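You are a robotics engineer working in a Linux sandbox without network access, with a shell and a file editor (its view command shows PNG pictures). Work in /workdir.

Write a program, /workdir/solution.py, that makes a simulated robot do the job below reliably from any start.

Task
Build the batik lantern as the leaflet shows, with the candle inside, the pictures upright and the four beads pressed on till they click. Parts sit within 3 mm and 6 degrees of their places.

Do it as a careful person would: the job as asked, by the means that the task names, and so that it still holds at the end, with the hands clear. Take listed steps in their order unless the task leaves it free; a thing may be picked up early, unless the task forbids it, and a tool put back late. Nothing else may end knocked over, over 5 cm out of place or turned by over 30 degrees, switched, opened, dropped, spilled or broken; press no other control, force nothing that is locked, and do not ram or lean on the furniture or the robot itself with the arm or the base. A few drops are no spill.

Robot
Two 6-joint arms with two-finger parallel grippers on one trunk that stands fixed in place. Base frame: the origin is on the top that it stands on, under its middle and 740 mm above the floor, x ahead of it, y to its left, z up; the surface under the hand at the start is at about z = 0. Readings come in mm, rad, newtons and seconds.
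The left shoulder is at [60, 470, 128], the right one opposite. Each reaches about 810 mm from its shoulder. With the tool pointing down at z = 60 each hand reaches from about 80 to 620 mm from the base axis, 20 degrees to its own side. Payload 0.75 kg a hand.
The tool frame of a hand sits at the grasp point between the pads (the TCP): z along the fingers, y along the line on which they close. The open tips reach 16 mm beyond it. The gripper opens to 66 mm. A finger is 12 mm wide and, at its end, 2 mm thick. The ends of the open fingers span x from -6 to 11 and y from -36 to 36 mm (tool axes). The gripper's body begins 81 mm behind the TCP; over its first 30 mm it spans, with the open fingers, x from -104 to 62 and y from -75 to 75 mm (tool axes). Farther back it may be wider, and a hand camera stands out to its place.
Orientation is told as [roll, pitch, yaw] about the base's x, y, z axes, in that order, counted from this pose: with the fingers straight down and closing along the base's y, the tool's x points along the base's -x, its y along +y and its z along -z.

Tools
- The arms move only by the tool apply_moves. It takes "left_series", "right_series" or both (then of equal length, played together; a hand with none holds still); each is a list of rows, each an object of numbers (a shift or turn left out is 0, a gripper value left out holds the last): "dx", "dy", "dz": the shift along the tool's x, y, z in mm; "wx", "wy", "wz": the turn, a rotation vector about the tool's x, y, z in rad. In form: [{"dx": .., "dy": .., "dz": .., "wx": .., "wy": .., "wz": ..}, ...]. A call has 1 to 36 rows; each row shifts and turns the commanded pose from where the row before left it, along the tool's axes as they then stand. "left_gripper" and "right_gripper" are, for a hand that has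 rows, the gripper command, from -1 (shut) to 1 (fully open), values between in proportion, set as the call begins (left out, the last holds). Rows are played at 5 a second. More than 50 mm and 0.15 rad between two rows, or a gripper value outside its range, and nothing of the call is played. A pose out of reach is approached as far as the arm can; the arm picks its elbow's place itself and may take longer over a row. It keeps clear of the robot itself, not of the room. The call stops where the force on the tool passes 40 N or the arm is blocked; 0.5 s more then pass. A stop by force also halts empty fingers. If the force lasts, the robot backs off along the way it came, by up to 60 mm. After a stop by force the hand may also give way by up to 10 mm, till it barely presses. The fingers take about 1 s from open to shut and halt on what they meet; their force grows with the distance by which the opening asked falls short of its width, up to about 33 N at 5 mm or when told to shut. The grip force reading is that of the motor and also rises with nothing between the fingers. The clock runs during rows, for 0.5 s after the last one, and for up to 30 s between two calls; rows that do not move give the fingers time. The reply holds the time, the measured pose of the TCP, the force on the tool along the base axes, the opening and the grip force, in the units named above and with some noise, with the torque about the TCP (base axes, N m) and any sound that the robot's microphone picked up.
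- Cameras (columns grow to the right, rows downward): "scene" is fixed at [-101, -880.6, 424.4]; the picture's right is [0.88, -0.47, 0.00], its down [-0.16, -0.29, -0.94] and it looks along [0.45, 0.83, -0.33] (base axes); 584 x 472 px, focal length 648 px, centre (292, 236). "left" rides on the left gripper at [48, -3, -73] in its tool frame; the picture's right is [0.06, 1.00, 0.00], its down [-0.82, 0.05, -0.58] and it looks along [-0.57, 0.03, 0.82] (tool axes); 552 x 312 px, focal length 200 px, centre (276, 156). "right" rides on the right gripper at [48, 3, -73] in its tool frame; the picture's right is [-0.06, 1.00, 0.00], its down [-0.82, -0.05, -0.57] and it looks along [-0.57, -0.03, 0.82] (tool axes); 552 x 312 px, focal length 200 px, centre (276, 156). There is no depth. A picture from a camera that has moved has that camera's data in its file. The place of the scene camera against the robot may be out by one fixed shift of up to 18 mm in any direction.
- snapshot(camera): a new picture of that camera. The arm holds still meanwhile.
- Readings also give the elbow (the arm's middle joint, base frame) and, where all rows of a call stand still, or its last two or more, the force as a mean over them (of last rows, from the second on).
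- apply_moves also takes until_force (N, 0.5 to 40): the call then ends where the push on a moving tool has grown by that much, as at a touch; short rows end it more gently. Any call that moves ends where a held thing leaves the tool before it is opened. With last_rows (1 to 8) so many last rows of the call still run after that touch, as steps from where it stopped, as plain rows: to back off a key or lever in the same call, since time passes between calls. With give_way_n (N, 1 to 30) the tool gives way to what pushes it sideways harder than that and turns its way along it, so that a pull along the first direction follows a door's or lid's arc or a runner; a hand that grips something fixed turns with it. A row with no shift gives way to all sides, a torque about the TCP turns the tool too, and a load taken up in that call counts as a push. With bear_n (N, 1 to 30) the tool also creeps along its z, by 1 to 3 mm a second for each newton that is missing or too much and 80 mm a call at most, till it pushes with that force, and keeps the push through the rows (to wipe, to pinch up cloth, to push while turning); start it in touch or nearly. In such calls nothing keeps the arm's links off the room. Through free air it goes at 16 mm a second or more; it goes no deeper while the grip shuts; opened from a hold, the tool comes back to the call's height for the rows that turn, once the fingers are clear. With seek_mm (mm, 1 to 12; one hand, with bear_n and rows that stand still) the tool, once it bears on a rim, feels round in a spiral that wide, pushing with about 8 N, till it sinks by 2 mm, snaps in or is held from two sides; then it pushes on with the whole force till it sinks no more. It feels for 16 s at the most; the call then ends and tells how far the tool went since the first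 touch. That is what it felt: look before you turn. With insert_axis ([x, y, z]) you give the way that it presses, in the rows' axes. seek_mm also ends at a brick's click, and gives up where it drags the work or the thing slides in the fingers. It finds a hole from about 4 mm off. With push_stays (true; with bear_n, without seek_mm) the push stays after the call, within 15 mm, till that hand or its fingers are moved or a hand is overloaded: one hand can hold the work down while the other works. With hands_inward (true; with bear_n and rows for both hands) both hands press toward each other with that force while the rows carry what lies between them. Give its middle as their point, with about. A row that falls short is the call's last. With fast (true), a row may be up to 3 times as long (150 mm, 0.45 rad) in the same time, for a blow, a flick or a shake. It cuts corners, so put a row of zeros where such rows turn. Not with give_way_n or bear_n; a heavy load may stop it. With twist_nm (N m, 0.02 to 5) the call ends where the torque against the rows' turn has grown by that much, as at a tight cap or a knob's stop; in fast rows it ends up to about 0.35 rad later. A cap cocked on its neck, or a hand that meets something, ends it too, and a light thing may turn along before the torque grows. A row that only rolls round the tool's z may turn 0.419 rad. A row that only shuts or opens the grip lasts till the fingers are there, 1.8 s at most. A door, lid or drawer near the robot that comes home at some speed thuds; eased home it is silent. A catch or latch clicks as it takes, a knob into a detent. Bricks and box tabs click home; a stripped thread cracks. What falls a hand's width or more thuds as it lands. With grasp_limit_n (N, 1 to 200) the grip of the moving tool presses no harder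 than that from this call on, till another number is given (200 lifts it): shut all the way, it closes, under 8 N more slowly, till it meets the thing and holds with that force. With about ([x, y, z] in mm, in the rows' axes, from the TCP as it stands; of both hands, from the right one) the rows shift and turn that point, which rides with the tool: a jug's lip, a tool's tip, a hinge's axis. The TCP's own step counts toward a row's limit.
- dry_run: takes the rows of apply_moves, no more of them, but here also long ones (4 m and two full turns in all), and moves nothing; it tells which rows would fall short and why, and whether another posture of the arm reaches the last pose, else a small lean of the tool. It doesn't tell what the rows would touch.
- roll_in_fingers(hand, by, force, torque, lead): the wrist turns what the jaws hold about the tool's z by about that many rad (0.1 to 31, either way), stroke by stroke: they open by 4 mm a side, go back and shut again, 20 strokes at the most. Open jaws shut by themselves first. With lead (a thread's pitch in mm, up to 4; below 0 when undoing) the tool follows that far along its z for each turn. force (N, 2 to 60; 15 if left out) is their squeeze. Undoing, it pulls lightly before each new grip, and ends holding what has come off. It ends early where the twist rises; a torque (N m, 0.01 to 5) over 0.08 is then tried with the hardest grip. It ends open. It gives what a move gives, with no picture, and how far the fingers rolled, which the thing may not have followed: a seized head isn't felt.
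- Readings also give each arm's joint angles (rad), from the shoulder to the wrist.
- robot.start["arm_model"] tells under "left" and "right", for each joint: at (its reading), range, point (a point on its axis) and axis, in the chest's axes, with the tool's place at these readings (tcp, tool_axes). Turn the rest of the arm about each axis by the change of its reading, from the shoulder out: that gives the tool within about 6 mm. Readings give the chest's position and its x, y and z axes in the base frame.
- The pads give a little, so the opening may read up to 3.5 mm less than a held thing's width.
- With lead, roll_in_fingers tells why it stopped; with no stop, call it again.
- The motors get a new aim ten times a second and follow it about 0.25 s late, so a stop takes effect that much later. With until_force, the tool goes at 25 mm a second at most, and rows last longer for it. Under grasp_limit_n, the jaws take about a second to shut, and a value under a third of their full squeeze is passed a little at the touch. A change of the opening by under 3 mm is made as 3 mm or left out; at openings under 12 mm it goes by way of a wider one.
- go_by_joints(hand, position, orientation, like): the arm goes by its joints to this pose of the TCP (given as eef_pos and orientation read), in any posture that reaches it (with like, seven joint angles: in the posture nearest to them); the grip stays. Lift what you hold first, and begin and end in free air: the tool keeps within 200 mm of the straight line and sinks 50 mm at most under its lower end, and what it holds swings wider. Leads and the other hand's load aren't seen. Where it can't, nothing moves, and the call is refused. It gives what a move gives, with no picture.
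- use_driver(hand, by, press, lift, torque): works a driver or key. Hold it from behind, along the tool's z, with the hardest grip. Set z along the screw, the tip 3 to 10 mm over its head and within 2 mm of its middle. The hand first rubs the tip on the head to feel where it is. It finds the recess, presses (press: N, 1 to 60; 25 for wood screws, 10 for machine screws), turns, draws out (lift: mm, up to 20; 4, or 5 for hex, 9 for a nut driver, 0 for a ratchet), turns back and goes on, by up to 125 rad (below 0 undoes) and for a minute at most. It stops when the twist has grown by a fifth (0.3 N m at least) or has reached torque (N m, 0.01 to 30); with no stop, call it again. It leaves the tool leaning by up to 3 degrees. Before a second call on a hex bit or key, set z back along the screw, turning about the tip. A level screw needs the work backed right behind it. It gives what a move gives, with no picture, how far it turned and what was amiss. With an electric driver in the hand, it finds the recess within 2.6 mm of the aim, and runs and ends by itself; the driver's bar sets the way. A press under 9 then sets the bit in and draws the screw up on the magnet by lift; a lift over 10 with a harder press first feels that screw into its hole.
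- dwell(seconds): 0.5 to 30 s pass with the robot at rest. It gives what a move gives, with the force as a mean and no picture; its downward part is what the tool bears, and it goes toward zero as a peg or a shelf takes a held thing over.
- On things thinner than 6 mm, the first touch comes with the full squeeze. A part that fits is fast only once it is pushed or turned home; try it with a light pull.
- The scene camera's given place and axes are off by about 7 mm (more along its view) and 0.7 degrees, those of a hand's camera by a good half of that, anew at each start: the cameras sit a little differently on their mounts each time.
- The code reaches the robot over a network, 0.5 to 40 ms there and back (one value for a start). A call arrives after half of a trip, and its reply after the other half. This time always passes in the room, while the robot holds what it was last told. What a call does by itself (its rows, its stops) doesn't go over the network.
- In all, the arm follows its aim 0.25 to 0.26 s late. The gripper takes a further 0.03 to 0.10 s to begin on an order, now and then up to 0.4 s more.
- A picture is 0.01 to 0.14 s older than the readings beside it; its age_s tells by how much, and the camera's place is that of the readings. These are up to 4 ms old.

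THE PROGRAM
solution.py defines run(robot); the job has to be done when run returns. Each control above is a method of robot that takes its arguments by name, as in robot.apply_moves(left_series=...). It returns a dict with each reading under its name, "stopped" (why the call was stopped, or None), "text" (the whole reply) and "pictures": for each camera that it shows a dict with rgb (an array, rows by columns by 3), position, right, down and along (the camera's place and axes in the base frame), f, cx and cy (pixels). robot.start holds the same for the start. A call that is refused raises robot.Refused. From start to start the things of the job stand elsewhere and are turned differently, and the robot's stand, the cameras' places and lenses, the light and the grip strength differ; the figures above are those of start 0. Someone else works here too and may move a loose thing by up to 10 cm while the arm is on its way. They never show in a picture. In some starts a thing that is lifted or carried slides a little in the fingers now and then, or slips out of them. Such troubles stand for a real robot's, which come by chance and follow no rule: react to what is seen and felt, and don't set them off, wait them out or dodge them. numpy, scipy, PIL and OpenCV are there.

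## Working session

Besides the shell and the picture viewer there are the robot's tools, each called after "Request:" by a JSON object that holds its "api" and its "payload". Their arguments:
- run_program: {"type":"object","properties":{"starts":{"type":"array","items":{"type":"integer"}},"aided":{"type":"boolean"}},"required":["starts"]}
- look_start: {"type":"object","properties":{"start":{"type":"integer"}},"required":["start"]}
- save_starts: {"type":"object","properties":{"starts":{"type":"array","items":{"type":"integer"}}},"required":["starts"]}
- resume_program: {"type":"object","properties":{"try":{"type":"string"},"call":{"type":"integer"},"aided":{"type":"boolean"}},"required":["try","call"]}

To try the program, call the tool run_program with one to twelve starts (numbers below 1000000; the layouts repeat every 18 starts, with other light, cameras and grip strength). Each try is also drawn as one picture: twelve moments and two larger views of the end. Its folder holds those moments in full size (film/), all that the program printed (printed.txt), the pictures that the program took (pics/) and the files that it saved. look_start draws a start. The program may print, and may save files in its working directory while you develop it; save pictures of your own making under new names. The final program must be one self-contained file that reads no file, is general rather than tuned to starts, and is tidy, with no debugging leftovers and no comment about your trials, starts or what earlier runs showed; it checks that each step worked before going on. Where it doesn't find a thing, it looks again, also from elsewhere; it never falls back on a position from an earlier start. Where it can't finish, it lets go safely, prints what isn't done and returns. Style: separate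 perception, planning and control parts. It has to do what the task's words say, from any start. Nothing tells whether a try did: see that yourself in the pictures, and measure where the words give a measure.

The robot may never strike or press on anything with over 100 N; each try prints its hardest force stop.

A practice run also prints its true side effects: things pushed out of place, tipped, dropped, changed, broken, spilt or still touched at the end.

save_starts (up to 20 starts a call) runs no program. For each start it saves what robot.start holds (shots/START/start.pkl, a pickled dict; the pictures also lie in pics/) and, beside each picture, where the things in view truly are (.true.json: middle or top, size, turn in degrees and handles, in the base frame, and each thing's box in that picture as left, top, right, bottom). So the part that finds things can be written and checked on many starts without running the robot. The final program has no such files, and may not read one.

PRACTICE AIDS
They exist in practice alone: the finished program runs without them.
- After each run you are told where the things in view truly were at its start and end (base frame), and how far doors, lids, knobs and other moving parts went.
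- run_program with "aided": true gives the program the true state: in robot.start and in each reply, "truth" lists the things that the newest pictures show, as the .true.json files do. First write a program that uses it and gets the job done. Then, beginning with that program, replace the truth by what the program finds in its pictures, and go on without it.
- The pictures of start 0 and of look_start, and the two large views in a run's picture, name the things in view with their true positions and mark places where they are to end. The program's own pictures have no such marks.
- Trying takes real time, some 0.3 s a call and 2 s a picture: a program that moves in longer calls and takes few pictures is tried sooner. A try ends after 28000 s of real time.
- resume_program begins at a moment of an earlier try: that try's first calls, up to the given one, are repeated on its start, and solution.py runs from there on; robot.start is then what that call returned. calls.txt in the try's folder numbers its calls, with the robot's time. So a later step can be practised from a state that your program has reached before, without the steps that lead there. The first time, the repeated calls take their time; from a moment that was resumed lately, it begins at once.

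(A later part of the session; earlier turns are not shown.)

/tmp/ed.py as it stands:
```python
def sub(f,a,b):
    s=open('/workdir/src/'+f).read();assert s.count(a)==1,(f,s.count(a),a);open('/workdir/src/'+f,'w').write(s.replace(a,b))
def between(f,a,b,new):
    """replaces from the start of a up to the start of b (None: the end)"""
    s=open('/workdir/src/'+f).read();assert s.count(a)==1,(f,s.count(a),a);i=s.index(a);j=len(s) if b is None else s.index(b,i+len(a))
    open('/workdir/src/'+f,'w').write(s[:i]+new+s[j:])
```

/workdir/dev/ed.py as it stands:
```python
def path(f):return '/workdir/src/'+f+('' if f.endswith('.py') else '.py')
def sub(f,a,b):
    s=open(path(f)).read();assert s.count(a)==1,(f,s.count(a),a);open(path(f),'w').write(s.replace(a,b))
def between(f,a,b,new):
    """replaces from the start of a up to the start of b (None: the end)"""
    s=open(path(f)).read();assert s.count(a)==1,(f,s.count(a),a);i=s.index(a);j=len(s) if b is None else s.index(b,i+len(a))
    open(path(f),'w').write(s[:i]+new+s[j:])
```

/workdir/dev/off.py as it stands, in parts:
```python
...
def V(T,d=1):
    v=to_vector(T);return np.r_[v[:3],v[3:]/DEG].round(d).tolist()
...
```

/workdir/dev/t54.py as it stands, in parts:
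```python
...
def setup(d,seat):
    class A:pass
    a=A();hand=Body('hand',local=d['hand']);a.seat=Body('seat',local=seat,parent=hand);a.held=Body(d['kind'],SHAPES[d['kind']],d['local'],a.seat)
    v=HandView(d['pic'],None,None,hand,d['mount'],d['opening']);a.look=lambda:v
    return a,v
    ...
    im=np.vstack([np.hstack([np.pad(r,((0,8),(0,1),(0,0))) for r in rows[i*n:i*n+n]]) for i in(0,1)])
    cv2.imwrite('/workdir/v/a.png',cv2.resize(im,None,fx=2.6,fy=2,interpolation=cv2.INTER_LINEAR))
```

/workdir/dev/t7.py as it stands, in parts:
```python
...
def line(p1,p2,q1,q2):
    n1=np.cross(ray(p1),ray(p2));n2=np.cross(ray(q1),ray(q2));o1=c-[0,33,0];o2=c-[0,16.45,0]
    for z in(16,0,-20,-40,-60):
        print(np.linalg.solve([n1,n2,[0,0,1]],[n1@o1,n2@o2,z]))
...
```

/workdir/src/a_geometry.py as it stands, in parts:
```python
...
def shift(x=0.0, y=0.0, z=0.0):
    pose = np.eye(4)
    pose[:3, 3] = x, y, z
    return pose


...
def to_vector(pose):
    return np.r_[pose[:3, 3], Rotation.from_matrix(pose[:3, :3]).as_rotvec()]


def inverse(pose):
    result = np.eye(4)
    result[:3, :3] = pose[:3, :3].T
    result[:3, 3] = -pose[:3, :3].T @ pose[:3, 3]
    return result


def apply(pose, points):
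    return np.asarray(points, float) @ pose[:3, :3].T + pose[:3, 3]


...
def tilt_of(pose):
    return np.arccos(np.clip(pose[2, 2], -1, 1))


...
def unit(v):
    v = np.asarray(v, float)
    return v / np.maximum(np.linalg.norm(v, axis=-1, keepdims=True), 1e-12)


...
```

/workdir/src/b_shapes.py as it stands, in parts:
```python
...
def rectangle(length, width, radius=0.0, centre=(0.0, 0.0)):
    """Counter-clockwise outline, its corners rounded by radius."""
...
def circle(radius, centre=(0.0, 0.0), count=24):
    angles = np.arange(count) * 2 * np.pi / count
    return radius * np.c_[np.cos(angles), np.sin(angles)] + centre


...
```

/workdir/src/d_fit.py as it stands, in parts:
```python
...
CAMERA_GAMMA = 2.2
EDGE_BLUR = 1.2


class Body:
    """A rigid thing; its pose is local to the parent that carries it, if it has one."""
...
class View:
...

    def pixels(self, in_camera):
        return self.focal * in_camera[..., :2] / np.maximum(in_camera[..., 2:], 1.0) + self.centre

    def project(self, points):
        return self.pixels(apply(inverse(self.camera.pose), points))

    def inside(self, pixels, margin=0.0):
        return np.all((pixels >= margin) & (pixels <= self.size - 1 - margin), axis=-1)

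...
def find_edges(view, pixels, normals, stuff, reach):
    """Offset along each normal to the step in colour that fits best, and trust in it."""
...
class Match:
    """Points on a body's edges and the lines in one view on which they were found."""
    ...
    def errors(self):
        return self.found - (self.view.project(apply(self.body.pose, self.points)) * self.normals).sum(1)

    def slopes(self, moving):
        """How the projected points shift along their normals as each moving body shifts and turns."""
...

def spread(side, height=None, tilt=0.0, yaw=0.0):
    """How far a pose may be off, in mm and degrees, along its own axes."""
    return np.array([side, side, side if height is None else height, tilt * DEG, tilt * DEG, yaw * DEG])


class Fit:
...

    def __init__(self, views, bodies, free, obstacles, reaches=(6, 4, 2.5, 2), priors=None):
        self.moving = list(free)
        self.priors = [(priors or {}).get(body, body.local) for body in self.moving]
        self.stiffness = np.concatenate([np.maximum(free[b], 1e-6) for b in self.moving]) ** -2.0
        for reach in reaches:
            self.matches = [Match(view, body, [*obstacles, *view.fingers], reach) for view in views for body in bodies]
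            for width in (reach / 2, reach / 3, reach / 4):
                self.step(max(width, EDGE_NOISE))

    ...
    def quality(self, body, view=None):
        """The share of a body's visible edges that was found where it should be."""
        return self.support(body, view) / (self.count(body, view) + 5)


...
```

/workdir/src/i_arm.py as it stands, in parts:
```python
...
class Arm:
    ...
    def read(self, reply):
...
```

```bash
cd /workdir/dev && export OMP_NUM_THREADS=1 OPENBLAS_NUM_THREADS=1; python - <<'E'
from ed import *
sub('d_fit','''def spread(side,''','''class EndMatch(Match):
    """The two ends of a held pane, which shows edge-on as a dark strip down the picture."""

    def __init__(self, view, body, obstacles, reach):
        self.view, self.body = view, body
        rows = view.project(apply(body.pose, PANE_CORNERS))[:, 1]
        self.points = PANE_CORNERS[[rows.argmin(), rows.argmax()]]
        pixels = view.project(apply(body.pose, self.points))
        inner = view.project(apply(body.pose, self.points[1] * (-0.5, 1, 1)))
        self.normals = unit(pixels - inner)
        steps = np.arange(-reach, reach + 1)
        lines = np.float32([*(pixels[:, None] + steps[:, None] * self.normals[:, None]),
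                            inner + steps[:, None] * self.normals[1] * 8 / reach])
        *colours, own = cv2.remap(view.colour, lines, None, cv2.INTER_LINEAR)
        redder, _, lighter = np.moveaxis(colours - np.median(own, axis=0), -1, 0)
        strip = 1 / (1 + np.hypot(redder / 0.2, np.maximum(lighter, 0) / 0.55) ** 6) * view.inside(lines[:2])
        pixels = pixels + (steps[np.cumsum(strip - 0.5, axis=1).argmax(1)] + 0.5)[:, None] * self.normals
        offsets, trust = find_edges(view, pixels, self.normals, np.full((2, 2), ANY), 1.5)
        self.found = (pixels * self.normals).sum(1) + offsets * (trust > 0)
        self.trust = END_WORTH * view.inside(view.project(apply(body.pose, self.points)), 2)
        self.outward = np.zeros(2)


def spread(side,''')
sub('d_fit','''EDGE_BLUR = 1.2
''','''EDGE_BLUR = 1.2
END_WORTH = 10.0
PANE_CORNERS = np.array([(x, 0, z + PANE_HEIGHT / 2) for x, z in rectangle(PANE_WIDTH, PANE_HEIGHT)])
''')
sub('d_fit','reaches=(6, 4, 2.5, 2), priors=None):','reaches=(6, 4, 2.5, 2), priors=None, match=Match):')
sub('d_fit','self.matches = [Match(view,','self.matches = [match(view,')
E
cat > t56.py <<'E'
from t54 import *
P=dict(x=1,z=6,p=2.0,reach=(28,28,28,14,6,3))
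def seat_pane(a,v,regrip):
    lee=np.array([12,0,1.5,0,.3*DEG,0]) if regrip else np.array([P['x'],0,P['z'],0,P['p']*DEG,0])
    f=Fit([v],[a.held],{a.seat:lee},[],P['reach'],match=EndMatch)
    g=Fit([v],[a.held],{a.seat:np.array([0,.5,0,DEG,0,1.5*DEG])},[],NEAR)
    return f.matches[0].trust.min(),g.quality(a.held)
def run(label,show=False):
    E=[];J=[];Q=[];seen=set()
    for seq in S:
        seat=seq[0]['seat'];regrip=seq[0]['run'][:3]=='039' and np.allclose(seat,shift(*PAD));k=0
        for d in seq:
            a,v=setup(d,seat);q=seat_pane(a,v,regrip);regrip=False;Q.append(q[1])
            J.append(to_vector(inverse(seat)@a.seat.local));seat=a.seat.local
            if d['off'] is None or (d['run']=='034_start17' and d['n']>400):continue
            Pp=a.held.pose;e=(apply(Pp,(0,0,52))-d['truth']['centre']-d['off']*(1,1,0))@Pp[:3,:3]
            E.append((*e,tilt_of(Pp)/DEG-d['truth']['tilt']))
            if show and k<2 and (abs(e[0])>2.8 or abs(e[2])>2.5 or abs(E[-1][3])>2):k+=1;print('   ',d['run'],d['n'],np.round(E[-1],1),V(seat),d['truth']['tilt'],'%d %.2f'%q)
    E=np.array(E);J=np.abs(J)*(1,1,1,57,57,57)
    print(label,'mean',E.mean(0),'rms',np.sqrt((E**2).mean(0)),'>2.5:',(abs(E)>2.5).sum(0),'of',len(E),'jitter',np.median(J,0),np.percentile(J,90,0),np.percentile(Q,[2,10,50],0).T,flush=True)
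if __name__=='__main__':
  for w in sys.argv[1:]:
    P.update(eval('dict(%s)'%w.strip('!')));run(w,'!' in w)
E
python t56.py '!'
```

```text
    034_start0 308 [  3.6  -0.7 -15.5  -0.2] [4.0, -0.9, 26.7, 0.2, -0.2, 0.7] 1 10 0.66
    034_start0 313 [  3.5  -0.6 -13.5  -0.2] [3.9, -0.9, 25.9, 0.2, -0.2, 0.8] 1 10 0.65
    034_start0 385 [ 0.2 -1.7 -7.2 -0.1] [3.2, -0.4, 17.9, 0.2, -0.6, 0.4] 2 10 0.70
    034_start0 391 [ 0.1 -0.  -7.4  0.2] [3.2, -0.5, 19.0, 0.1, -0.7, 0.4] 0 10 0.72
    034_start10 246 [ 0.4 -0.2 -2.9  0.2] [4.1, -0.0, 13.0, 0.1, -0.3, 0.1] 1 10 0.80
    034_start10 279 [  2.7  -0.5 -10.6   1. ] [4.4, -0.4, 22.8, -0.1, 0.7, 0.2] 1 0 0.48
    034_start10 286 [  3.4  -0.8 -15.3  -1.3] [4.6, -0.5, 27.7, -0.1, 1.0, 0.2] 2 0 0.34
    034_start10 356 [ 0.3 -0.6 -9.  -0.2] [4.1, -0.2, 19.7, -0.1, 0.6, 0.1] 1 0 0.69
    034_start10 362 [-0.4 -0.8 -9.1 -0.3] [4.2, -0.3, 21.9, 0.0, 0.7, 0.2] 1 0 0.56
    034_start11 372 [ 1.9  0.  -6.8  0.3] [4.4, -0.2, 20.4, 0.1, 0.7, 0.3] 1 0 0.78
    034_start11 377 [ 1.9  0.5 -6.4  0.5] [4.3, -0.2, 19.1, 0.1, 0.6, 0.2] 0 0 0.83
    034_start11 418 [-1.1 -0.2 -2.6  0.3] [3.5, -0.1, 15.8, 0.1, -0.4, 0.2] 0 10 0.87
    034_start11 430 [-0.3  0.4 -3.8 -0.2] [3.5, -0.1, 16.4, 0.1, -0.1, 0.2] 1 10 0.85
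    034_start11 468 [-0.5  0.3 -5.4 -0.1] [3.8, -0.2, 18.3, 0.1, -0.2, 0.3] 1 10 0.79
    034_start14 284 [  1.   -0.9 -26.1  -0.1] [4.9, 1.2, 39.4, 0.2, -0.6, 0.3] 1 10 0.34
    034_start14 294 [ 1.   0.8 -9.4  0.5] [4.8, 1.6, 22.7, 0.0, -0.6, -0.2] 0 10 0.63
    034_start14 326 [  4.5   0.3 -26.2   1.7] [4.8, 1.0, 39.6, 0.2, 1.8, 0.3] 1 0 0.28
    034_start14 334 [  5.   -0.1 -29.9   1.8] [5.0, 1.0, 42.7, 0.3, 2.0, 0.4] 0 0 0.28
    034_start14 360 [  1.   -0.9 -24.    0.5] [4.3, 1.2, 36.5, 0.2, -0.9, 0.2] 1 10 0.35
    034_start14 365 [-0.   0.  -7.6  0.6] [4.2, 1.6, 19.9, 0.1, -1.0, -0.2] 0 10 0.64
    034_start14 421 [  5.6  -2.  -27.9   1.1] [5.3, 1.0, 43.0, 0.2, 2.2, 0.3] 1 0 0.28
    034_start14 427 [  3.5  -1.2 -24.1   0.4] [5.0, 1.2, 38.2, 0.3, 1.9, 0.2] 1 0 0.33
    034_start17 318 [-0.8 -0.2 -4.2 -0.5] [3.9, -0.3, 16.1, -0.5, 0.2, 0.5] 1 0 0.77
    034_start17 322 [-0.7 -0.6 -8.7 -0.3] [4.1, -0.6, 20.1, -0.5, 0.4, 0.7] 1 0 0.59
    034_start17 365 [ 8.4  0.8 -5.7  9.2] [2.2, -0.3, 17.4, -0.6, -9.6, -0.7] 1 10 0.61
    034_start17 368 [ 6.6  1.1 -3.9 10.2] [4.2, -0.2, 15.7, -0.4, -10.2, -0.7] 0 10 0.69
    034_start3 309 [ 8.1 -0.4 -5.7  8.2] [2.3, -0.5, 16.7, -0.3, -9.4, -0.8] 1 10 0.59
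    034_start3 319 [ 7.9 -1.  -7.   9.8] [2.2, -0.6, 16.9, -0.2, -9.9, -0.8] 0 10 0.62
    034_start3 377 [ 8.2 -0.2 -8.5 10.9] [2.1, -0.6, 19.4, -0.2, -10.5, -0.8] 0 10 0.56
    034_start32 406 [ 0.7  0.6 -4.5  0.1] [3.6, -0.2, 16.5, 0.1, 0.5, 0.2] 1 0 0.86
    034_start32 414 [ 0.3 -0.2 -8.7 -0.8] [3.7, -0.3, 20.9, 0.1, 0.8, 0.3] 1 0 0.64
    034_start32 477 [ 1.4 -0.7 -5.7 -0.2] [4.3, -0.2, 19.4, 0.1, 0.7, 0.2] 1 0 0.76
    034_start32 481 [-0.2 -0.1 -4.7 -0.8] [4.3, -0.2, 17.4, 0.1, 0.5, 0.2] 1 0 0.84
    034_start35 307 [-0.5  1.3 -3.9 -0.4] [4.5, -0.1, 15.4, 0.2, 0.2, 0.2] 1 10 0.84
    034_start35 309 [-0.3  0.2 -7.3 -0.1] [4.6, -0.2, 18.6, 0.2, 0.3, 0.2] 1 10 0.79
    035_start20 245 [ 7.7 -0.3 -6.1  7.7] [2.8, -0.4, 16.9, 0.1, -9.5, -0.6] 1 10 0.71
    035_start20 253 [ 6.2 -0.2 -4.7 11. ] [4.5, -0.4, 16.0, 0.1, -10.8, -0.7] 0 10 0.74
    035_start22 264 [ 0.  -0.7 -4.7  0.5] [3.9, -0.5, 14.6, -0.1, 0.4, 0.1] 1 10 0.86
    035_start22 269 [ 0.7 -0.6 -4.8 -0.9] [4.0, -0.6, 16.6, -0.1, 0.5, 0.2] 1 10 0.80
    035_start22 331 [ 0.3 -1.5 -7.6 -0.1] [4.3, -0.8, 18.8, -0.1, 0.1, 0.2] 1 10 0.76
    035_start22 336 [-0.4 -1.2 -4.3  0.3] [4.2, -0.5, 15.6, -0.1, 0.2, 0.1] 0 10 0.80
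    035_start23 259 [ 3.9 -0.6 -3.2  3.4] [3.9, -0.1, 16.0, -0.1, -4.9, -0.1] 1 10 0.89
    035_start23 265 [ 3.9  0.6 -3.8  5.6] [3.7, -0.2, 16.5, -0.1, -5.5, -0.0] 0 10 0.89
    035_start23 313 [  0.6   0.1 -10.2  -0. ] [4.3, -0.3, 22.3, 0.0, 0.6, 0.1] 1 0 0.58
    035_start23 318 [-0.2 -0.4 -9.3 -0. ] [4.3, -0.3, 22.4, 0.0, 0.6, 0.1] 1 0 0.58
    035_start24 241 [ 6.9  0.2 -5.6  6.7] [2.9, -0.5, 15.7, -0.2, -9.0, -0.8] 1 10 0.43
    035_start24 248 [ 5.4  1.  -4.1  9.6] [4.6, -0.3, 14.3, -0.3, -9.6, -0.9] 0 10 0.45
    035_start24 284 [  6.8  -0.4 -11.9   6.4] [2.4, -1.1, 23.4, -0.6, -7.9, -0.5] 1 10 0.39
    035_start24 288 [ 12.6  -1.7 -23.1  18. ] [-0.4, -1.8, 32.7, -1.2, -17.6, -1.3] 0 10 0.32
    035_start24 373 [ 8.4 -0.5 -7.   9.4] [2.2, -0.5, 18.3, -0.5, -10.3, -0.9] 1 10 0.41
    035_start24 380 [ 7.1 -0.1 -4.3 11. ] [3.2, -0.5, 17.5, -0.5, -10.6, -1.0] 0 10 0.44
    035_start24 407 [ 9.1 -0.7 -6.9  9. ] [2.6, -0.6, 19.7, -0.6, -9.8, -0.9] 1 10 0.36
    035_start24 414 [ 6.7  0.1 -6.1  9.5] [3.4, -0.5, 18.1, -0.8, -10.3, -0.8] 1 10 0.41
    035_start25 302 [-0.6  0.4 -4.3  0. ] [4.4, -0.4, 23.3, -0.2, -0.2, -0.0] 1 10 0.90
    035_start25 313 [-0.9  0.4 -2.9  0.5] [4.4, -0.4, 21.7, 0.1, -0.3, -0.1] 0 10 0.90
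    035_start25 356 [ 2.2 -1.  -4.2  0.2] [3.6, -0.6, 16.8, -0.1, -0.0, 0.1] 1 10 0.84
    035_start25 361 [  3.6  -1.3 -10.    0.6] [3.6, -0.9, 22.0, -0.1, -0.5, 0.3] 0 10 0.63
    035_start25 433 [ 0.1 -0.5 -3.3  0.3] [4.6, -0.5, 19.8, -0.0, -0.1, -0.0] 1 10 0.81
    035_start25 442 [ 0.2 -0.3 -3.  -0.7] [4.6, -0.4, 19.3, 0.0, -0.1, -0.1] 1 10 0.87
    035_start26 384 [ 0.2  0.1 -3.7  0.8] [4.3, -0.4, 21.6, -0.0, 0.7, 0.1] 1 0 0.89
    035_start26 390 [-3.4 -0.2  1.1 -2.8] [4.1, 0.1, 16.5, -0.7, 0.3, 0.5] 4 0 0.77
    035_start26 449 [ 8.4 -1.3 -6.4  8.6] [2.1, -0.5, 16.8, -0.2, -9.1, -0.7] 1 10 0.60
    035_start26 458 [ 5.5 -0.8 -4.   9.5] [4.5, -0.4, 14.8, -0.1, -9.8, -0.8] 0 10 0.66
    035_start26 490 [ 1.1  0.5 -5.1 -0.1] [3.4, -0.5, 15.2, -0.0, 0.3, 0.1] 1 0 0.78
    035_start26 495 [ 1.2 -0.  -4.1  0.5] [3.4, -0.5, 15.4, -0.0, 0.3, 0.0] 0 0 0.74
    035_start27 226 [10.5  0.1 -8.3 10.5] [1.6, -0.6, 18.8, -0.3, -10.9, -0.8] 1 10 0.67
    035_start27 232 [ 7.6  0.8 -6.1 11.2] [4.3, -0.4, 16.7, -0.1, -11.4, -0.8] 0 10 0.71
    035_start27 259 [ 6.7 -0.7 -7.2  9.3] [2.4, -0.5, 17.2, -0.2, -9.8, -0.7] 1 10 0.66
    035_start27 268 [ 5.3 -0.3 -4.7 10.5] [4.5, -0.4, 15.5, -0.1, -10.3, -0.7] 0 10 0.73
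    035_start27 447 [  8.7   1.6 -12.5  10.3] [2.1, -0.9, 4.0, -0.6, -10.2, -0.6] 0 10 0.50
    035_start27 451 [  7.9  -0.1 -12.6  11.1] [2.3, -0.8, 3.2, -0.4, -10.3, -0.7] 0 10 0.47
    035_start31 254 [ 1.3 -1.2 -5.3 -0.2] [3.4, -0.3, 17.7, 0.1, -0.2, 0.1] 1 10 0.81
    035_start31 263 [ 1.1  0.1 -8.   0.9] [3.5, -0.3, 19.6, 0.0, 0.2, 0.2] 0 10 0.77
    035_start31 328 [-0.8  0.1 -3.2  0.3] [4.3, -0.2, 15.7, 0.1, -0.2, 0.1] 1 10 0.77
    035_start33 281 [ 8.5 -0.6 -5.8  9.4] [1.9, -0.6, 17.7, -0.2, -10.1, -0.9] 1 10 0.52
    035_start33 287 [ 7.  -1.7 -5.1 11.2] [3.3, -0.5, 16.6, -0.1, -10.7, -1.0] 0 10 0.48
    035_start33 355 [ 9.4  0.4 -6.2  8.9] [2.3, -0.6, 19.2, -0.2, -10.5, -0.9] 1 10 0.45
    035_start33 362 [ 5.7 -0.5 -3.7 11.4] [4.5, -0.5, 17.3, 0.0, -11.2, -1.1] 0 10 0.50
    035_start33 391 [ 7.9 -1.2 -6.3  8.4] [1.9, -0.6, 16.6, -0.2, -9.6, -0.9] 1 10 0.45
    035_start33 397 [ 4.2  0.1 -0.5 11.2] [8.0, -0.2, 11.2, 0.2, -11.0, -1.2] 0 10 0.56
    035_start34 260 [-0.6  1.1 -3.4  0.6] [3.2, -0.3, 14.2, -0.2, -0.1, 0.1] 0 10 0.82
    035_start34 286 [  2.2   0.2 -10.3   0.2] [3.8, -0.8, 22.2, -0.1, 0.0, 0.4] 1 10 0.72
    035_start34 292 [ 2.  -0.4 -8.7  0.7] [3.8, -0.7, 19.9, -0.2, 0.4, 0.3] 0 10 0.77
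    035_start34 352 [-0.  -0.9 -5.3  0.1] [4.0, -0.5, 17.8, -0.1, -0.0, 0.2] 1 10 0.84
    037_start39 495 [ 0.5 -0.8 -9.7 -0.3] [3.6, -0.7, 20.4, 0.0, 0.3, -0.1] 1 10 0.53
    037_start39 499 [  7.7  -1.  -14.9   9.2] [2.0, -0.9, 25.0, 0.5, -9.3, -0.3] 0 10 0.24
    037_start39 581 [ 0.3 -0.9  3.6 -0.5] [4.1, -0.3, 9.3, 0.4, 0.1, -0.2] 1 10 0.74
    039_start11 382 [14.2 -0.4 -5.2 -0.2] [-12.0, -0.2, 18.6, -0.0, -0.2, 0.1] 1 10 0.52
    039_start11 386 [ 12.1  -1.4 -18.6   7.4] [-10.5, -0.7, 33.2, -0.0, 7.7, 0.2] 0 10 0.19
    039_start11 430 [22.2  0.4 -3.2 -0.2] [-23.7, -0.1, 19.0, -0.1, -0.2, 0.1] 1 10 0.51
    039_start11 436 [ 13.1   0.5 -28.7 -12. ] [-24.7, -0.9, 36.5, 0.2, -8.2, 0.2] 20 10 0.04
    039_start11 452 [10.   0.6 -5.7 -0.1] [-22.8, -0.4, 19.5, 0.3, -0.2, 0.0] 1 10 0.55
    039_start11 460 [  7.4  -0.5 -31.3  -3.3] [-23.5, -0.9, 39.6, -0.4, -7.0, -0.1] 10 10 0.14
    039_start11 543 [-5.7  0.2  1.8 -7.5] [-0.9, -0.2, 9.7, 0.6, -8.6, 0.3] 19 10 0.69
    039_start11 545 [-3.3  0.9 -0.6 -6.2] [-1.2, -0.2, 10.0, 0.6, -10.6, 0.3] 20 10 0.67
    039_start11 559 [-0.3 -0.2 -5.6  0.3] [-1.4, -0.2, 18.9, 0.1, -0.2, 0.2] 1 10 0.71
    039_start11 568 [ 0.7  1.3 -7.3  0.5] [-1.3, -0.2, 21.3, 0.1, -0.3, 0.2] 2 10 0.72
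    039_start11 620 [ 1.4  0.5 -3.   0. ] [3.8, -0.2, 15.1, 0.1, -0.6, 0.2] 1 10 0.81
    039_start11 626 [ 2.2  0.4 -5.5  0.1] [3.8, -0.2, 16.7, 0.1, -0.6, 0.2] 0 10 0.75
    039_start11 668 [ 1.4 -2.2 -3.3 -0.6] [4.3, -0.2, 17.5, 0.2, -0.5, 0.2] 1 10 0.72
    039_start11 676 [ 1.9 -0.4 -8.4 -0.2] [4.4, -0.2, 20.6, 0.1, -0.0, 0.2] 1 10 0.71
    039_start16 258 [ 9.   0.8 -6.6  9.1] [2.3, -0.2, 18.5, -0.3, -9.5, -0.6] 1 10 0.53
    039_start16 275 [ 4.8  0.3 -5.5  0. ] [1.3, -0.6, 19.4, 0.7, -0.3, -0.2] 1 10 0.67
    039_start16 280 [ 2.6  0.6 -4.4  3.4] [1.9, -0.4, 18.1, 0.4, 3.2, -0.0] 0 10 0.67
    039_start16 311 [ 1.9 -0.2 -6.3  0.5] [3.7, -0.4, 20.1, -0.2, 0.2, 0.1] 0 0 0.80
    039_start16 325 [-6.3  1.9  0.   0.5] [11.5, 0.3, 12.1, -1.1, 0.0, 0.2] 1 0 0.58
    039_start16 329 [-5.6  2.5  0.3  1.1] [11.4, 0.5, 11.2, -1.5, -0.0, 0.2] 1 0 0.60
    039_start16 394 [ 0.5 -1.  -7.3 -0.4] [4.5, -0.5, 21.2, -0.2, 0.8, 0.1] 1 0 0.70
    039_start16 401 [-0.3  0.  -5.2  0.4] [4.4, -0.4, 18.5, -0.1, 0.6, 0.1] 1 0 0.72
    039_start3 244 [14.4  0.5 -3.7  0.7] [-7.7, -0.3, 20.1, -0.7, -0.2, 0.0] 1 10 0.58
    039_start3 251 [ 18.2  -0.4 -16.6   8.5] [-8.9, -0.8, 29.8, -1.2, -8.2, -0.3] 0 10 0.30
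    039_start3 278 [ 0.1 -0.9 -3.1  1. ] [4.0, -0.2, 13.8, -0.5, 0.9, 0.3] 0 10 0.78
    039_start3 290 [ 9.9  0.  -6.5  1.2] [-3.1, -0.3, 19.3, -1.1, -0.2, 0.1] 1 10 0.57
    039_start3 299 [ 15.7  -1.3 -15.5   9.4] [-4.6, -1.0, 26.3, -0.4, -9.4, -0.5] 0 10 0.22
    039_start3 370 [ 6.1 -0.1 -4.2  7.7] [2.8, -0.3, 17.9, -0.3, -9.5, -0.7] 1 10 0.52
    039_start3 374 [ 7.5 -0.2 -6.6 11.5] [2.4, -0.3, 18.7, -0.2, -11.1, -0.8] 0 10 0.41
    039_start5 238 [ 6.2 -0.7 -5.1  9.3] [1.8, -0.4, 15.6, -0.4, -9.6, -0.6] 0 10 0.62
    039_start5 250 [ 5.7 -1.1 -4.4  0.6] [-2.8, -0.9, 17.9, 1.3, -0.2, -0.3] 1 10 0.60
    039_start5 254 [ 11.2  -1.4 -14.6   7.8] [-4.2, -1.5, 25.8, 0.9, -9.1, -0.9] 1 10 0.31
    039_start5 287 [-0.8  1.  -3.1  1.8] [3.7, -0.2, 14.2, -0.5, 1.3, 0.2] 0 10 0.80
    039_start5 300 [34.4  0.4 -0.7  0.4] [-31.5, 0.2, 19.8, -1.1, -0.1, 0.1] 1 10 0.45
    039_start5 304 [ 40.2   0.9 -35.3   8.7] [-32.5, -0.0, 49.0, 0.3, -8.8, 2.1] 0 10 0.41
    039_start5 331 [ 6.3 -0.4 -3.9  7.3] [2.2, -0.3, 14.9, -0.4, -9.0, -0.7] 1 10 0.66
    039_start5 335 [ 5.1  0.3 -3.4 10.4] [3.5, -0.3, 14.2, -0.2, -10.2, -0.9] 0 10 0.65
    039_start5 361 [ 6.9 -1.6 -4.9  9.6] [2.7, -0.4, 17.6, -0.4, -10.5, -0.8] 1 10 0.63
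    039_start5 365 [ 6.4  0.4 -4.1 12. ] [4.9, -0.3, 16.1, -0.2, -12.1, -0.8] 0 10 0.53
! mean [ 2.51 -0.13 -5.02  2.75] rms [5.63 0.76 8.48 5.85] >2.5: [143   2 224 117] of 425 jitter [0.06 0.05 0.87 0.06 0.15 0.05] [1.5  0.39 6.39 0.24 2.04 0.23] [0.2  0.41 0.76]
```

```bash
cd /workdir/dev && export OMP_NUM_THREADS=1 OPENBLAS_NUM_THREADS=1; cat > t57.py <<'E'
from t54 import *
for run,n in(('034_start0',308),('035_start27',226),('039_start11',620)):
    seq=[q for q in S if any(d['run']==run and d['n']==n for d in q)][0];d=[d for d in seq if d['n']==n][0]
    a,v=setup(d,seq[0]['seat']);m=EndMatch(v,a.held,[],28);print(m.errors(),m.normals.ravel(),m.points.ravel(),m.slopes([a.seat])[:,[0,2,4]].ravel())
    px=v.project(apply(a.held.pose,m.points))
    for p,u in zip(px,m.normals):
        g=(p+np.arange(-28,8,3)[:,None]*u).astype(np.float32)[None];print(cv2.remap(v.colour,g,None,cv2.INTER_LINEAR)[0].T[[0,2]].round(2))
    f=Fit([v],[a.held],{a.seat:np.array([1,0,6,0,2*DEG,0])},[],(28,),match=EndMatch);print(V(a.seat.local))
    for r in(14,6,3):print(r,EndMatch(v,a.held,[],r).errors())
E
python t57.py
```

```text
[-27.5  -28.23] [-0.01 -1.    0.1   0.99] [-36.5   0.    0.   36.5   0.  104. ] [  1.87  -0.08 161.83  -1.21  -1.25 -44.63]
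[[ 0.38  0.38  0.37  0.36  0.36  0.34  0.35  0.36  0.36  0.46  0.47  0.  ]
 [-1.32 -1.32 -1.29 -1.3  -1.27 -1.29 -1.27 -1.28 -1.26 -0.94 -0.56  0.  ]]
[[ 0.38  0.38  0.39  0.38  0.39  0.39  0.38  0.38  0.38  0.36  0.19  0.13]
 [-1.4  -1.31 -1.24 -1.21 -1.15 -1.1  -1.09 -1.07 -1.03 -1.   -1.32 -1.33]]
[3.3, -0.0, 29.0, 0.0, -3.4, -0.0]
14 [9.02 3.5 ]
6 [6.5 3.5]
3 [3.5 3.5]
[-27.5   -0.48] [ 0.05 -1.    0.09  1.  ] [-36.5   0.    0.   36.5   0.  104. ] [  1.74  -0.03 158.85  -1.33  -1.37 -42.01]
[[ 0.28  0.27  0.27  0.27  0.28  0.28  0.32  0.33  0.35  0.44  0.44  0.47]
 [-0.3  -0.28 -0.38 -0.45 -0.59 -0.71 -0.92 -1.01 -1.13 -1.17 -0.63 -0.83]]
[[ 0.41  0.41  0.43  0.4   0.42  0.43  0.41  0.4   0.39  0.43  0.32  0.2 ]
 [-1.56 -1.52 -1.47 -1.38 -1.34 -1.29 -1.24 -1.2  -1.17 -0.95 -0.44 -0.05]]
[2.6, -0.0, 15.0, 0.0, -4.4, -0.0]
14 [-13.5   -0.11]
6 [-5.5  -0.11]
3 [-2.5  -0.11]
[-23.99  -8.5 ] [-0.02 -1.    0.07  1.  ] [-36.5   0.    0.   36.5   0.  104. ] [  1.7    0.03 136.97  -1.24  -1.43 -34.88]
[[ 0.33  0.37  0.37  0.35  0.35  0.33  0.38  0.36  0.33  0.29  0.28  0.27]
 [-1.23 -1.34 -1.27 -1.26 -1.23 -1.22 -1.26 -1.23 -1.21 -0.35 -0.14 -0.14]]
[[ 0.41  0.38  0.36  0.38  0.38  0.38  0.4   0.37  0.35  0.32  0.03 -0.01]
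 [-1.68 -1.58 -1.43 -1.4  -1.33 -1.28 -1.27 -1.23 -1.12 -1.12 -0.03  0.02]]
[3.2, -0.0, 19.0, 0.0, -3.9, -0.0]
14 [7.85 3.03]
6 [7.85 3.03]
3 [3.5  3.03]
```

```bash
cd /workdir/dev && export OMP_NUM_THREADS=1 OPENBLAS_NUM_THREADS=1; python - <<'E'
from ed import *
sub('d_fit','self.points[1] * (-0.5, 1, 1)','self.points[1] * (-0.85, 1, 1)')
sub('d_fit','self.normals[1] * 8 / reach','self.normals[1] * 6 / reach')
E
sed -i 's/k<2 and/k<1 and/' t56.py; python t56.py '!' > /tmp/a.txt; wc -l /tmp/a.txt; tail -n 32 /tmp/a.txt
```

```text
29 /tmp/a.txt
    034_start0 313 [ 2.  -0.1 -4.8  0. ] [3.7, -0.4, 17.1, 0.1, -0.4, 0.4] 1 10 0.74
    034_start0 341 [-0.4  0.9  2.5  0.5] [3.4, 0.2, 9.7, 0.2, -0.1, 0.0] 1 10 0.80
    034_start10 286 [ 2.4 -0.6 -8.8 -0.9] [4.3, -0.3, 21.0, -0.0, 0.6, 0.1] 2 0 0.61
    034_start14 284 [  0.7  -0.8 -22.2  -0. ] [4.8, 1.3, 35.5, 0.2, -0.5, 0.1] 1 10 0.35
    034_start14 326 [  3.5   0.4 -20.8   1.3] [4.6, 1.2, 34.1, 0.1, 1.4, 0.1] 1 0 0.39
    034_start14 360 [  0.5  -0.7 -17.7   0.4] [4.1, 1.4, 30.2, 0.1, -0.8, 0.1] 1 10 0.42
    034_start14 421 [  3.5  -1.7 -16.4   0.5] [4.8, 1.4, 31.2, 0.1, 1.4, -0.0] 1 0 0.42
    034_start3 443 [-0.6 -0.6  5.1 -0. ] [4.2, 0.3, 7.5, 0.3, 0.6, -0.0] 2 10 0.70
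    035_start19 268 [-1.7 -0.1  1.5  2.4] [4.0, 0.0, 17.3, 0.0, 2.0, 0.2] 0 10 0.70
    035_start19 294 [-3.1  1.4  2.3  1.2] [4.4, 0.1, 9.5, -0.5, 2.6, 0.2] 1 10 0.77
    035_start24 257 [ 6.   1.  -5.8  8.2] [3.2, -0.4, 15.6, -0.6, -8.2, -0.7] 0 10 0.41
    035_start24 380 [ 5.2  0.2 -2.8  7.6] [2.9, -0.3, 16.4, -0.7, -7.2, -0.6] 0 10 0.50
    035_start24 407 [ 0.2 -0.7  3.1  0.4] [4.0, 0.1, 10.3, 0.5, -0.2, -0.0] 1 0 0.78
    035_start25 369 [ 2.3 -0.6 -3.   0.1] [3.6, -0.3, 14.0, -0.1, 0.3, -0.0] 0 10 0.84
    035_start26 390 [-3.6 -0.   2.7 -2.9] [4.1, 0.2, 14.9, -0.7, 0.2, 0.4] 4 0 0.77
    035_start27 232 [-0.7  1.6  0.1  2.1] [3.5, 0.1, 11.3, -0.4, 1.8, 0.1] 0 10 0.78
    035_start27 447 [ 0.9  2.5 -2.6  0.4] [3.8, -0.2, -4.9, -0.5, -0.1, 0.0] 0 10 0.67
    035_start30 306 [-1.  -0.9  1.6  2.5] [4.0, -0.1, 19.8, -0.0, 2.1, 0.0] 0 0 0.78
    035_start34 292 [ 1.1 -0.1 -3.1  0.5] [3.7, -0.2, 14.3, -0.1, 0.3, 0.1] 0 10 0.86
    037_start39 495 [-0.  -0.7 -6.2 -0.3] [3.5, -0.6, 16.8, 0.0, 0.3, -0.2] 1 10 0.72
    037_start39 530 [-3.  -0.3  1.6  1.1] [4.5, -0.2, 11.0, -0.2, 3.0, -0.0] 1 10 0.75
    037_start39 581 [-0.7 -0.7  4.2  0.4] [4.3, -0.2, 8.6, 0.3, 1.2, -0.1] 1 10 0.73
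    039_start11 414 [ -5.6  -0.1   2.2 -12.4] [-0.6, -0.1, 7.6, 0.1, -8.6, 0.3] 22 10 0.69
    039_start11 436 [ -5.1   1.1   0.4 -10.8] [-4.2, -0.1, 8.7, 0.2, -9.5, 0.3] 20 10 0.70
    039_start11 452 [12.4  0.6 -5.9 -0.2] [-25.2, -0.4, 19.9, 0.3, -0.2, 0.0] 1 10 0.55
    039_start11 522 [-1.3  1.   8.7 -0.1] [4.3, 0.6, 3.2, -0.2, 0.7, -0.1] 1 10 0.75
    039_start11 543 [-3.8  0.7  8.2 -5.9] [-1.3, 0.1, 3.4, 0.2, -10.2, 0.4] 19 10 0.66
    039_start5 300 [30.8 -0.2 -0.9 -0.8] [-27.9, -0.2, 19.3, 0.2, -0.1, 0.7] 1 10 0.35
! mean [-0.33  0.09 -0.18  0.19] rms [2.8  0.66 3.31 1.54] >2.5: [23  1 31 12] of 425 jitter [0.03 0.03 0.24 0.05 0.07 0.04] [0.27 0.17 2.62 0.23 1.15 0.14] [0.48 0.71 0.78]
```

```bash
cd /workdir/dev && export OMP_NUM_THREADS=1 OPENBLAS_NUM_THREADS=1; python - <<'E'
from ed import *
between('d_fit','''        steps = np.arange(-reach, reach + 1)
        lines =''','''        offsets, trust = find_edges(view, pixels, self.normals, np.full''','''        steps = np.arange(-END_SEARCH, END_SEARCH + 1)
        lines = pixels[:, None] + steps[:, None] * self.normals[:, None]
        own = np.median(view.colours_at(inner + np.arange(-6, 7)[None, :, None] * self.normals[1]), axis=(0, 1))
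        redder, _, lighter = np.moveaxis([view.colours_at(lines + (k, 0)) - own for k in (-1, 0, 1)], -1, 0)
        strip = 1 / (1 + np.hypot(redder / 0.2, np.maximum(lighter, 0) / 0.55).min(0) ** 6) * view.inside(lines)
        pixels = pixels + (steps[np.cumsum(strip - 0.5, axis=1).argmax(1)] + 0.5)[:, None] * self.normals
''')
sub('d_fit','END_WORTH = 10.0\n','END_WORTH = 10.0\nEND_SEARCH = 28\n')
sub('d_fit','''    def pixels(self, in_camera):''','''    def colours_at(self, pixels):
        return cv2.remap(self.colour, np.float32(pixels), None, cv2.INTER_LINEAR)

    def pixels(self, in_camera):''')
s=open('t56.py').read()
s=s.replace("    f=Fit([v]","    Fit([v],[a.held],{a.seat:np.array([0,.5,0,DEG,0,1.5*DEG])},[],NEAR)\n    f=Fit([v]").replace("(28,28,28,14,6,3)","(40,20,8,2)").replace("],[],NEAR)\n    return","],[],(2,))\n    return").replace("'%d %.2f'%q)","'%d %.2f'%q,EndMatch(v,a.held,[],1).errors())")
open('t56.py','w').write(s)
E
python t56.py '!' > /tmp/a.txt; wc -l /tmp/a.txt; tail -n 32 /tmp/a.txt
```

```text
31 /tmp/a.txt
    034_start0 315 [ 1.7 -0.9 -4.7  0.1] [3.7, -0.3, 16.7, 0.1, -0.4, 0.3] 1 10 0.76 [0.17 0.5 ]
    034_start0 341 [-0.4  0.9  2.5  0.5] [3.4, 0.2, 9.7, 0.2, -0.1, 0.0] 1 10 0.80 [ 0.   -0.04]
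    034_start10 286 [ 2.3 -0.6 -8.2 -0.8] [4.3, -0.3, 20.4, -0.0, 0.5, 0.1] 2 0 0.60 [-9.5 -0.5]
    034_start14 326 [ 1.7  0.8 -9.6  0.6] [4.2, 1.5, 22.7, 0.1, 0.7, -0.2] 1 0 0.61 [-4.48 -2.16]
    034_start14 434 [  0.1   0.  -10.   -0.7] [4.6, 1.6, 24.6, 0.1, 1.0, -0.2] 1 0 0.60 [-6.24 -0.22]
    034_start17 399 [-2.9  1.   1.6  0.2] [4.1, 0.3, 10.0, -0.6, 1.9, 0.1] 1 0 0.82 [-2.74 -0.37]
    034_start3 443 [-0.6 -0.6  5.  -0. ] [4.2, 0.3, 7.5, 0.3, 0.6, -0.0] 2 10 0.70 [0.02 0.17]
    034_start32 446 [-2.6 -1.   2.6  1.5] [4.4, 0.0, 10.2, 0.0, 1.4, 0.2] 0 10 0.80 [-0.05  0.02]
    035_start19 259 [-0.9  0.2  0.6  2. ] [4.0, 0.0, 17.6, -0.1, 2.0, 0.1] 1 10 0.78 [1.38 0.32]
    035_start19 294 [-3.1  1.4  2.4  1.2] [4.4, 0.1, 9.5, -0.5, 2.7, 0.2] 1 10 0.77 [-0.3   0.01]
    035_start23 278 [-3.6  0.2  1.1  1.8] [4.8, -0.1, 11.6, -0.0, 2.0, 0.1] 0 10 0.80 [-4.29  0.02]
    035_start24 407 [ 0.2 -0.7  3.1  0.4] [4.0, 0.1, 10.3, 0.5, -0.2, -0.0] 1 0 0.77 [ 1.65 -3.1 ]
    035_start25 317 [-1.4 -0.2 -2.6  0.4] [4.4, -0.3, 21.4, 0.0, -0.3, -0.1] 0 10 0.89 [0.08 2.49]
    035_start25 369 [ 2.4 -0.6 -3.   0.1] [3.5, -0.3, 14.1, -0.1, 0.2, -0.0] 0 10 0.84 [0.08 0.5 ]
    035_start26 390 [-3.5  0.   2.7 -2.8] [4.1, 0.2, 14.9, -0.8, 0.2, 0.4] 4 0 0.77 [-14.45  -0.  ]
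    035_start27 232 [-0.7  1.6  0.1  2.1] [3.5, 0.1, 11.3, -0.4, 1.8, 0.1] 0 10 0.78 [ 0.32 -0.  ]
    035_start27 459 [ 0.7 -0.1 -2.9  0. ] [3.8, -0.1, -5.0, -0.3, -0.1, -0.1] 1 10 0.62 [9.79 0.5 ]
    035_start30 298 [-0.5  0.4  2.1  2.1] [4.1, -0.1, 19.7, -0.1, 2.2, 0.1] 1 0 0.76 [-5.43  0.  ]
    035_start33 362 [-3.5  0.6  2.3  1.9] [4.2, 0.0, 11.6, -0.5, 1.9, 0.1] 0 10 0.85 [-2.14  0.01]
    037_start39 495 [-0.4 -0.6 -3.3 -0.3] [3.4, -0.5, 13.8, 0.1, 0.2, -0.2] 1 10 0.77 [0.  0.5]
    037_start39 530 [-3.  -0.3  1.6  1.1] [4.5, -0.2, 11.0, -0.2, 3.0, -0.0] 1 10 0.75 [ 0.28 -0.01]
    037_start39 581 [-0.7 -0.7  4.2  0.4] [4.3, -0.2, 8.6, 0.3, 1.2, -0.1] 1 10 0.72 [0.11 0.04]
    039_start11 414 [ -5.6  -0.1   2.2 -12.4] [-0.6, -0.1, 7.6, 0.1, -8.6, 0.3] 22 10 0.69 [0.03 0.01]
    039_start11 436 [ -6.    0.9   0.8 -12.1] [-4.0, -0.2, 8.1, 0.4, -8.2, 0.3] 20 10 0.68 [-7.18  0.02]
    039_start11 460 [ 2.9  0.1 -2.1 -1.6] [-17.0, -0.2, 10.4, 0.1, -8.7, 0.0] 10 10 0.63 [-0.5 -6.5]
    039_start11 522 [-1.3  1.   8.7 -0.1] [4.3, 0.6, 3.3, -0.2, 0.7, -0.1] 1 10 0.75 [0.01 0.02]
    039_start11 543 [-3.8 -0.9  8.3 -5.9] [-1.3, -0.4, 3.3, 1.7, -10.2, 0.4] 19 10 0.67 [-0.08  7.64]
    039_start11 570 [-1.5  0.7  3.8  0. ] [-1.5, -0.0, 10.2, 0.2, 0.1, 0.1] 2 10 0.78 [0.01 5.29]
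    039_start16 329 [ 2.6  0.6 -2.8  0.4] [3.8, -0.3, 15.9, 0.2, 0.2, -0.2] 1 0 0.76 [-2.5  -0.05]
    039_start5 300 [-6.8  0.9 -1.6  1. ] [9.2, 0.3, 13.6, -1.8, -0.0, 0.4] 1 10 0.46 [-14.34  10.78]
! mean [-0.71  0.1   0.27  0.21] rms [1.45 0.67 1.73 1.43] >2.5: [25  1 24  8] of 425 jitter [0.03 0.03 0.34 0.07 0.14 0.04] [0.29 0.18 2.14 0.33 1.7  0.16] [0.61 0.71 0.79]
```

```bash
cd /workdir/dev && export OMP_NUM_THREADS=1 OPENBLAS_NUM_THREADS=1; cat > t58.py <<'E'
from t54 import *
ims=[]
for arg in sys.argv[1:]:
    run,n=arg.split(':');n=int(n)
    seq=[q for q in S if any(d['run']==run and d['n']==n for d in q)][0];d=[d for d in seq if d['n']==n][0]
    a,v=setup(d,seq[0]['seat']);Fit([v],[a.held],{a.seat:np.array([0,.5,0,DEG,0,1.5*DEG])},[],NEAR);m=EndMatch(v,a.held,[],2)
    px=v.project(apply(a.held.pose,m.points));f=px+m.errors()[:,None]*m.normals;col=[]
    for p,q in zip(px,f):
        x0=int(p[0])-15;y0=int(np.clip(p[1]-28,0,250))
        im=np.clip(v.image[y0:y0+56,x0:x0+30]*np.array(TABLE_GREEN)*1.5,0,255).astype(np.uint8)[...,::-1];im=cv2.resize(im,None,fx=6,fy=6,interpolation=cv2.INTER_NEAREST)
        for r,c in((p,(0,255,255)),(q,(255,0,255))):
            u=((r+0.5-(x0,y0))*6).astype(int);cv2.line(im,(0,u[1]),(45,u[1]),c,1);cv2.circle(im,tuple(u.tolist()),1,c,-1)
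        col.append(im)
    im=np.vstack(col);cv2.putText(im,arg,(2,660),0,.5,(0,0,255),1);ims.append(im)
cv2.imwrite('/workdir/v/a.png',np.hstack(ims))
E
python t58.py 034_start0:315 034_start10:286 034_start3:443 035_start19:294 037_start39:530 035_start23:278 035_start25:369 034_start14:326 035_start33:362
```

```text
(no output)
```

View /workdir/v/a.png

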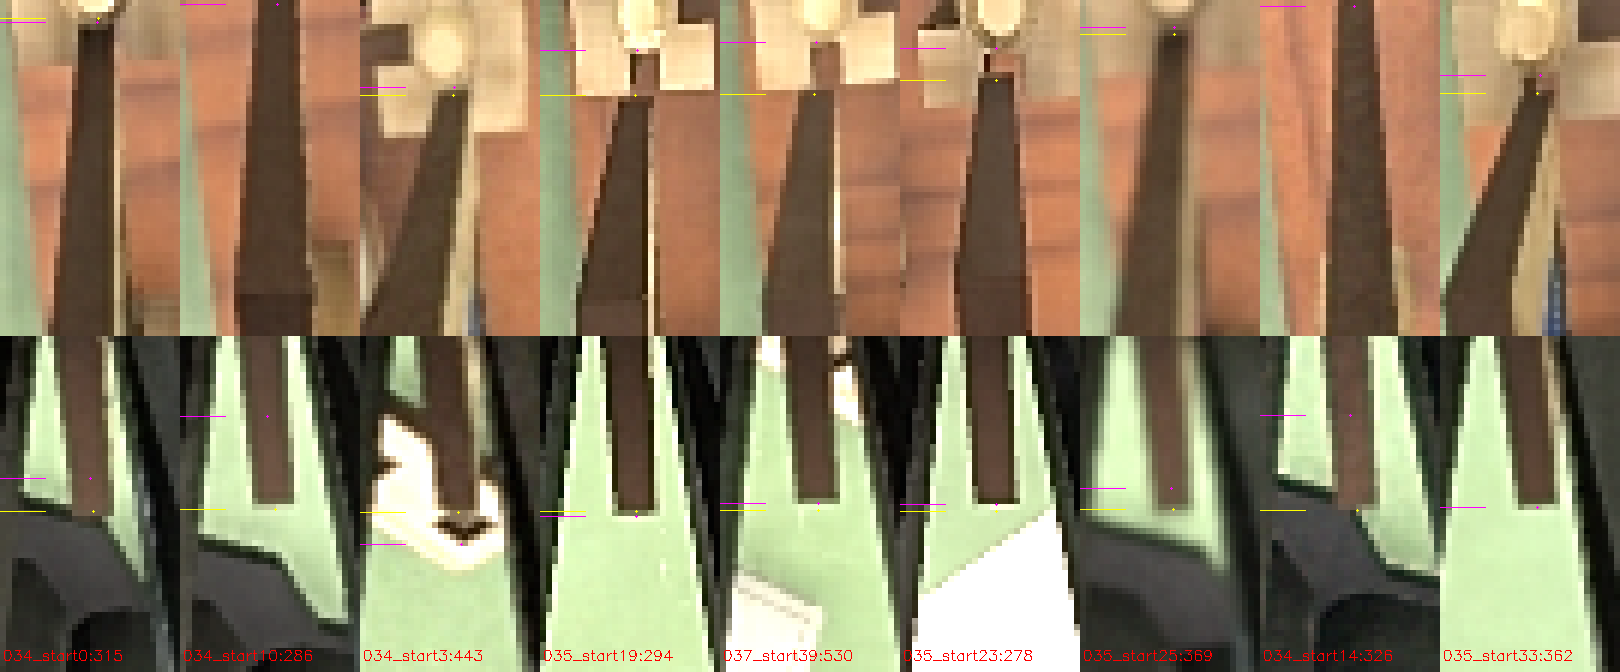

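```bash
cd /workdir/dev && export OMP_NUM_THREADS=1 OPENBLAS_NUM_THREADS=1; python - <<'E'
from ed import *
between('d_fit','''        own = np.median(view.colours_at(''','''        offsets, trust = find_edges(view, pixels, self.normals, np.full''','''        before, after = [view.colours_at(lines + k * self.normals[:, None]) for k in (-2, 2)]
        dark = (((before - COLOUR_MEAN[BURNT]) / COLOUR_SPREAD[BURNT]) ** 2).sum(-1) < 6
        change = np.linalg.norm((after - before) / END_CONTRAST, axis=-1)
        ends = dark & (change > 1) & (change >= np.roll(change, -1, axis=1))
        first = np.where(ends.any(1), ends.argmax(1), np.cumsum(dark - 0.5, axis=1).argmax(1))
        pixels = pixels + steps[first, None] * self.normals
''')
sub('d_fit','END_WORTH = 10.0\n','END_WORTH = 10.0\nEND_CONTRAST = (0.14, 0.2, 0.42)\n')
E
python t56.py '!' > /tmp/a.txt; wc -l /tmp/a.txt; tail -n 26 /tmp/a.txt
```

```text
11 /tmp/a.txt
    034_start35 259 [-0.   0.6  3.3 -0.2] [3.7, 0.1, 13.4, 0.3, -0.2, 0.1] 1 10 0.83 [ 0.   23.27]
    035_start20 253 [ 0.9 -0.1 -0.7  2.3] [3.9, -0.2, 12.5, 0.3, -2.1, -0.1] 0 10 0.85 [ 0.24 -0.02]
    035_start24 407 [-0.1 -0.5  6.3  0.7] [3.9, 0.5, 7.1, 0.7, -0.4, -0.3] 1 0 0.74 [ 2.15 -2.53]
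    035_start26 390 [-3.5  0.   2.7 -2.8] [4.1, 0.2, 14.9, -0.8, 0.2, 0.4] 4 0 0.77 [-14.45  -0.  ]
    039_start11 414 [ -5.1  -0.5 -25.3 -11.6] [-2.8, -0.6, 35.1, -0.3, -9.3, 0.4] 22 10 0.08 [  0.03 -27.37]
    039_start11 436 [ -6.    0.9   0.8 -12.1] [-4.0, -0.2, 8.1, 0.4, -8.2, 0.3] 20 10 0.68 [-7.18  0.02]
    039_start11 543 [-5.1 -0.9  1.5 -6.6] [-1.1, -0.6, 10.1, 1.7, -9.4, 0.3] 19 10 0.72 [-3.27 -0.  ]
    039_start11 582 [ 0.2  0.2 -0.4  2.4] [-1.7, -0.1, 13.9, 0.1, -1.7, 0.1] 0 10 0.77 [-0.11  0.  ]
    039_start5 256 [-0.3  0.4  1.1  2.8] [1.5, -0.1, 11.9, 0.2, 2.7, 0.0] 0 10 0.72 [-2.    0.02]
    039_start5 304 [ 2.4 -1.  -0.9  2.7] [1.3, -0.3, 14.2, 0.2, -2.8, -0.3] 0 10 0.74 [ 0.15 -0.  ]
! mean [-0.39  0.04  0.17  0.13] rms [1.17 0.65 3.03 1.36] >2.5: [ 9  1  6 10] of 425 jitter [0.03 0.02 0.16 0.05 0.09 0.03] [0.29 0.16 1.7  0.24 1.2  0.15] [0.67 0.72 0.79]
```

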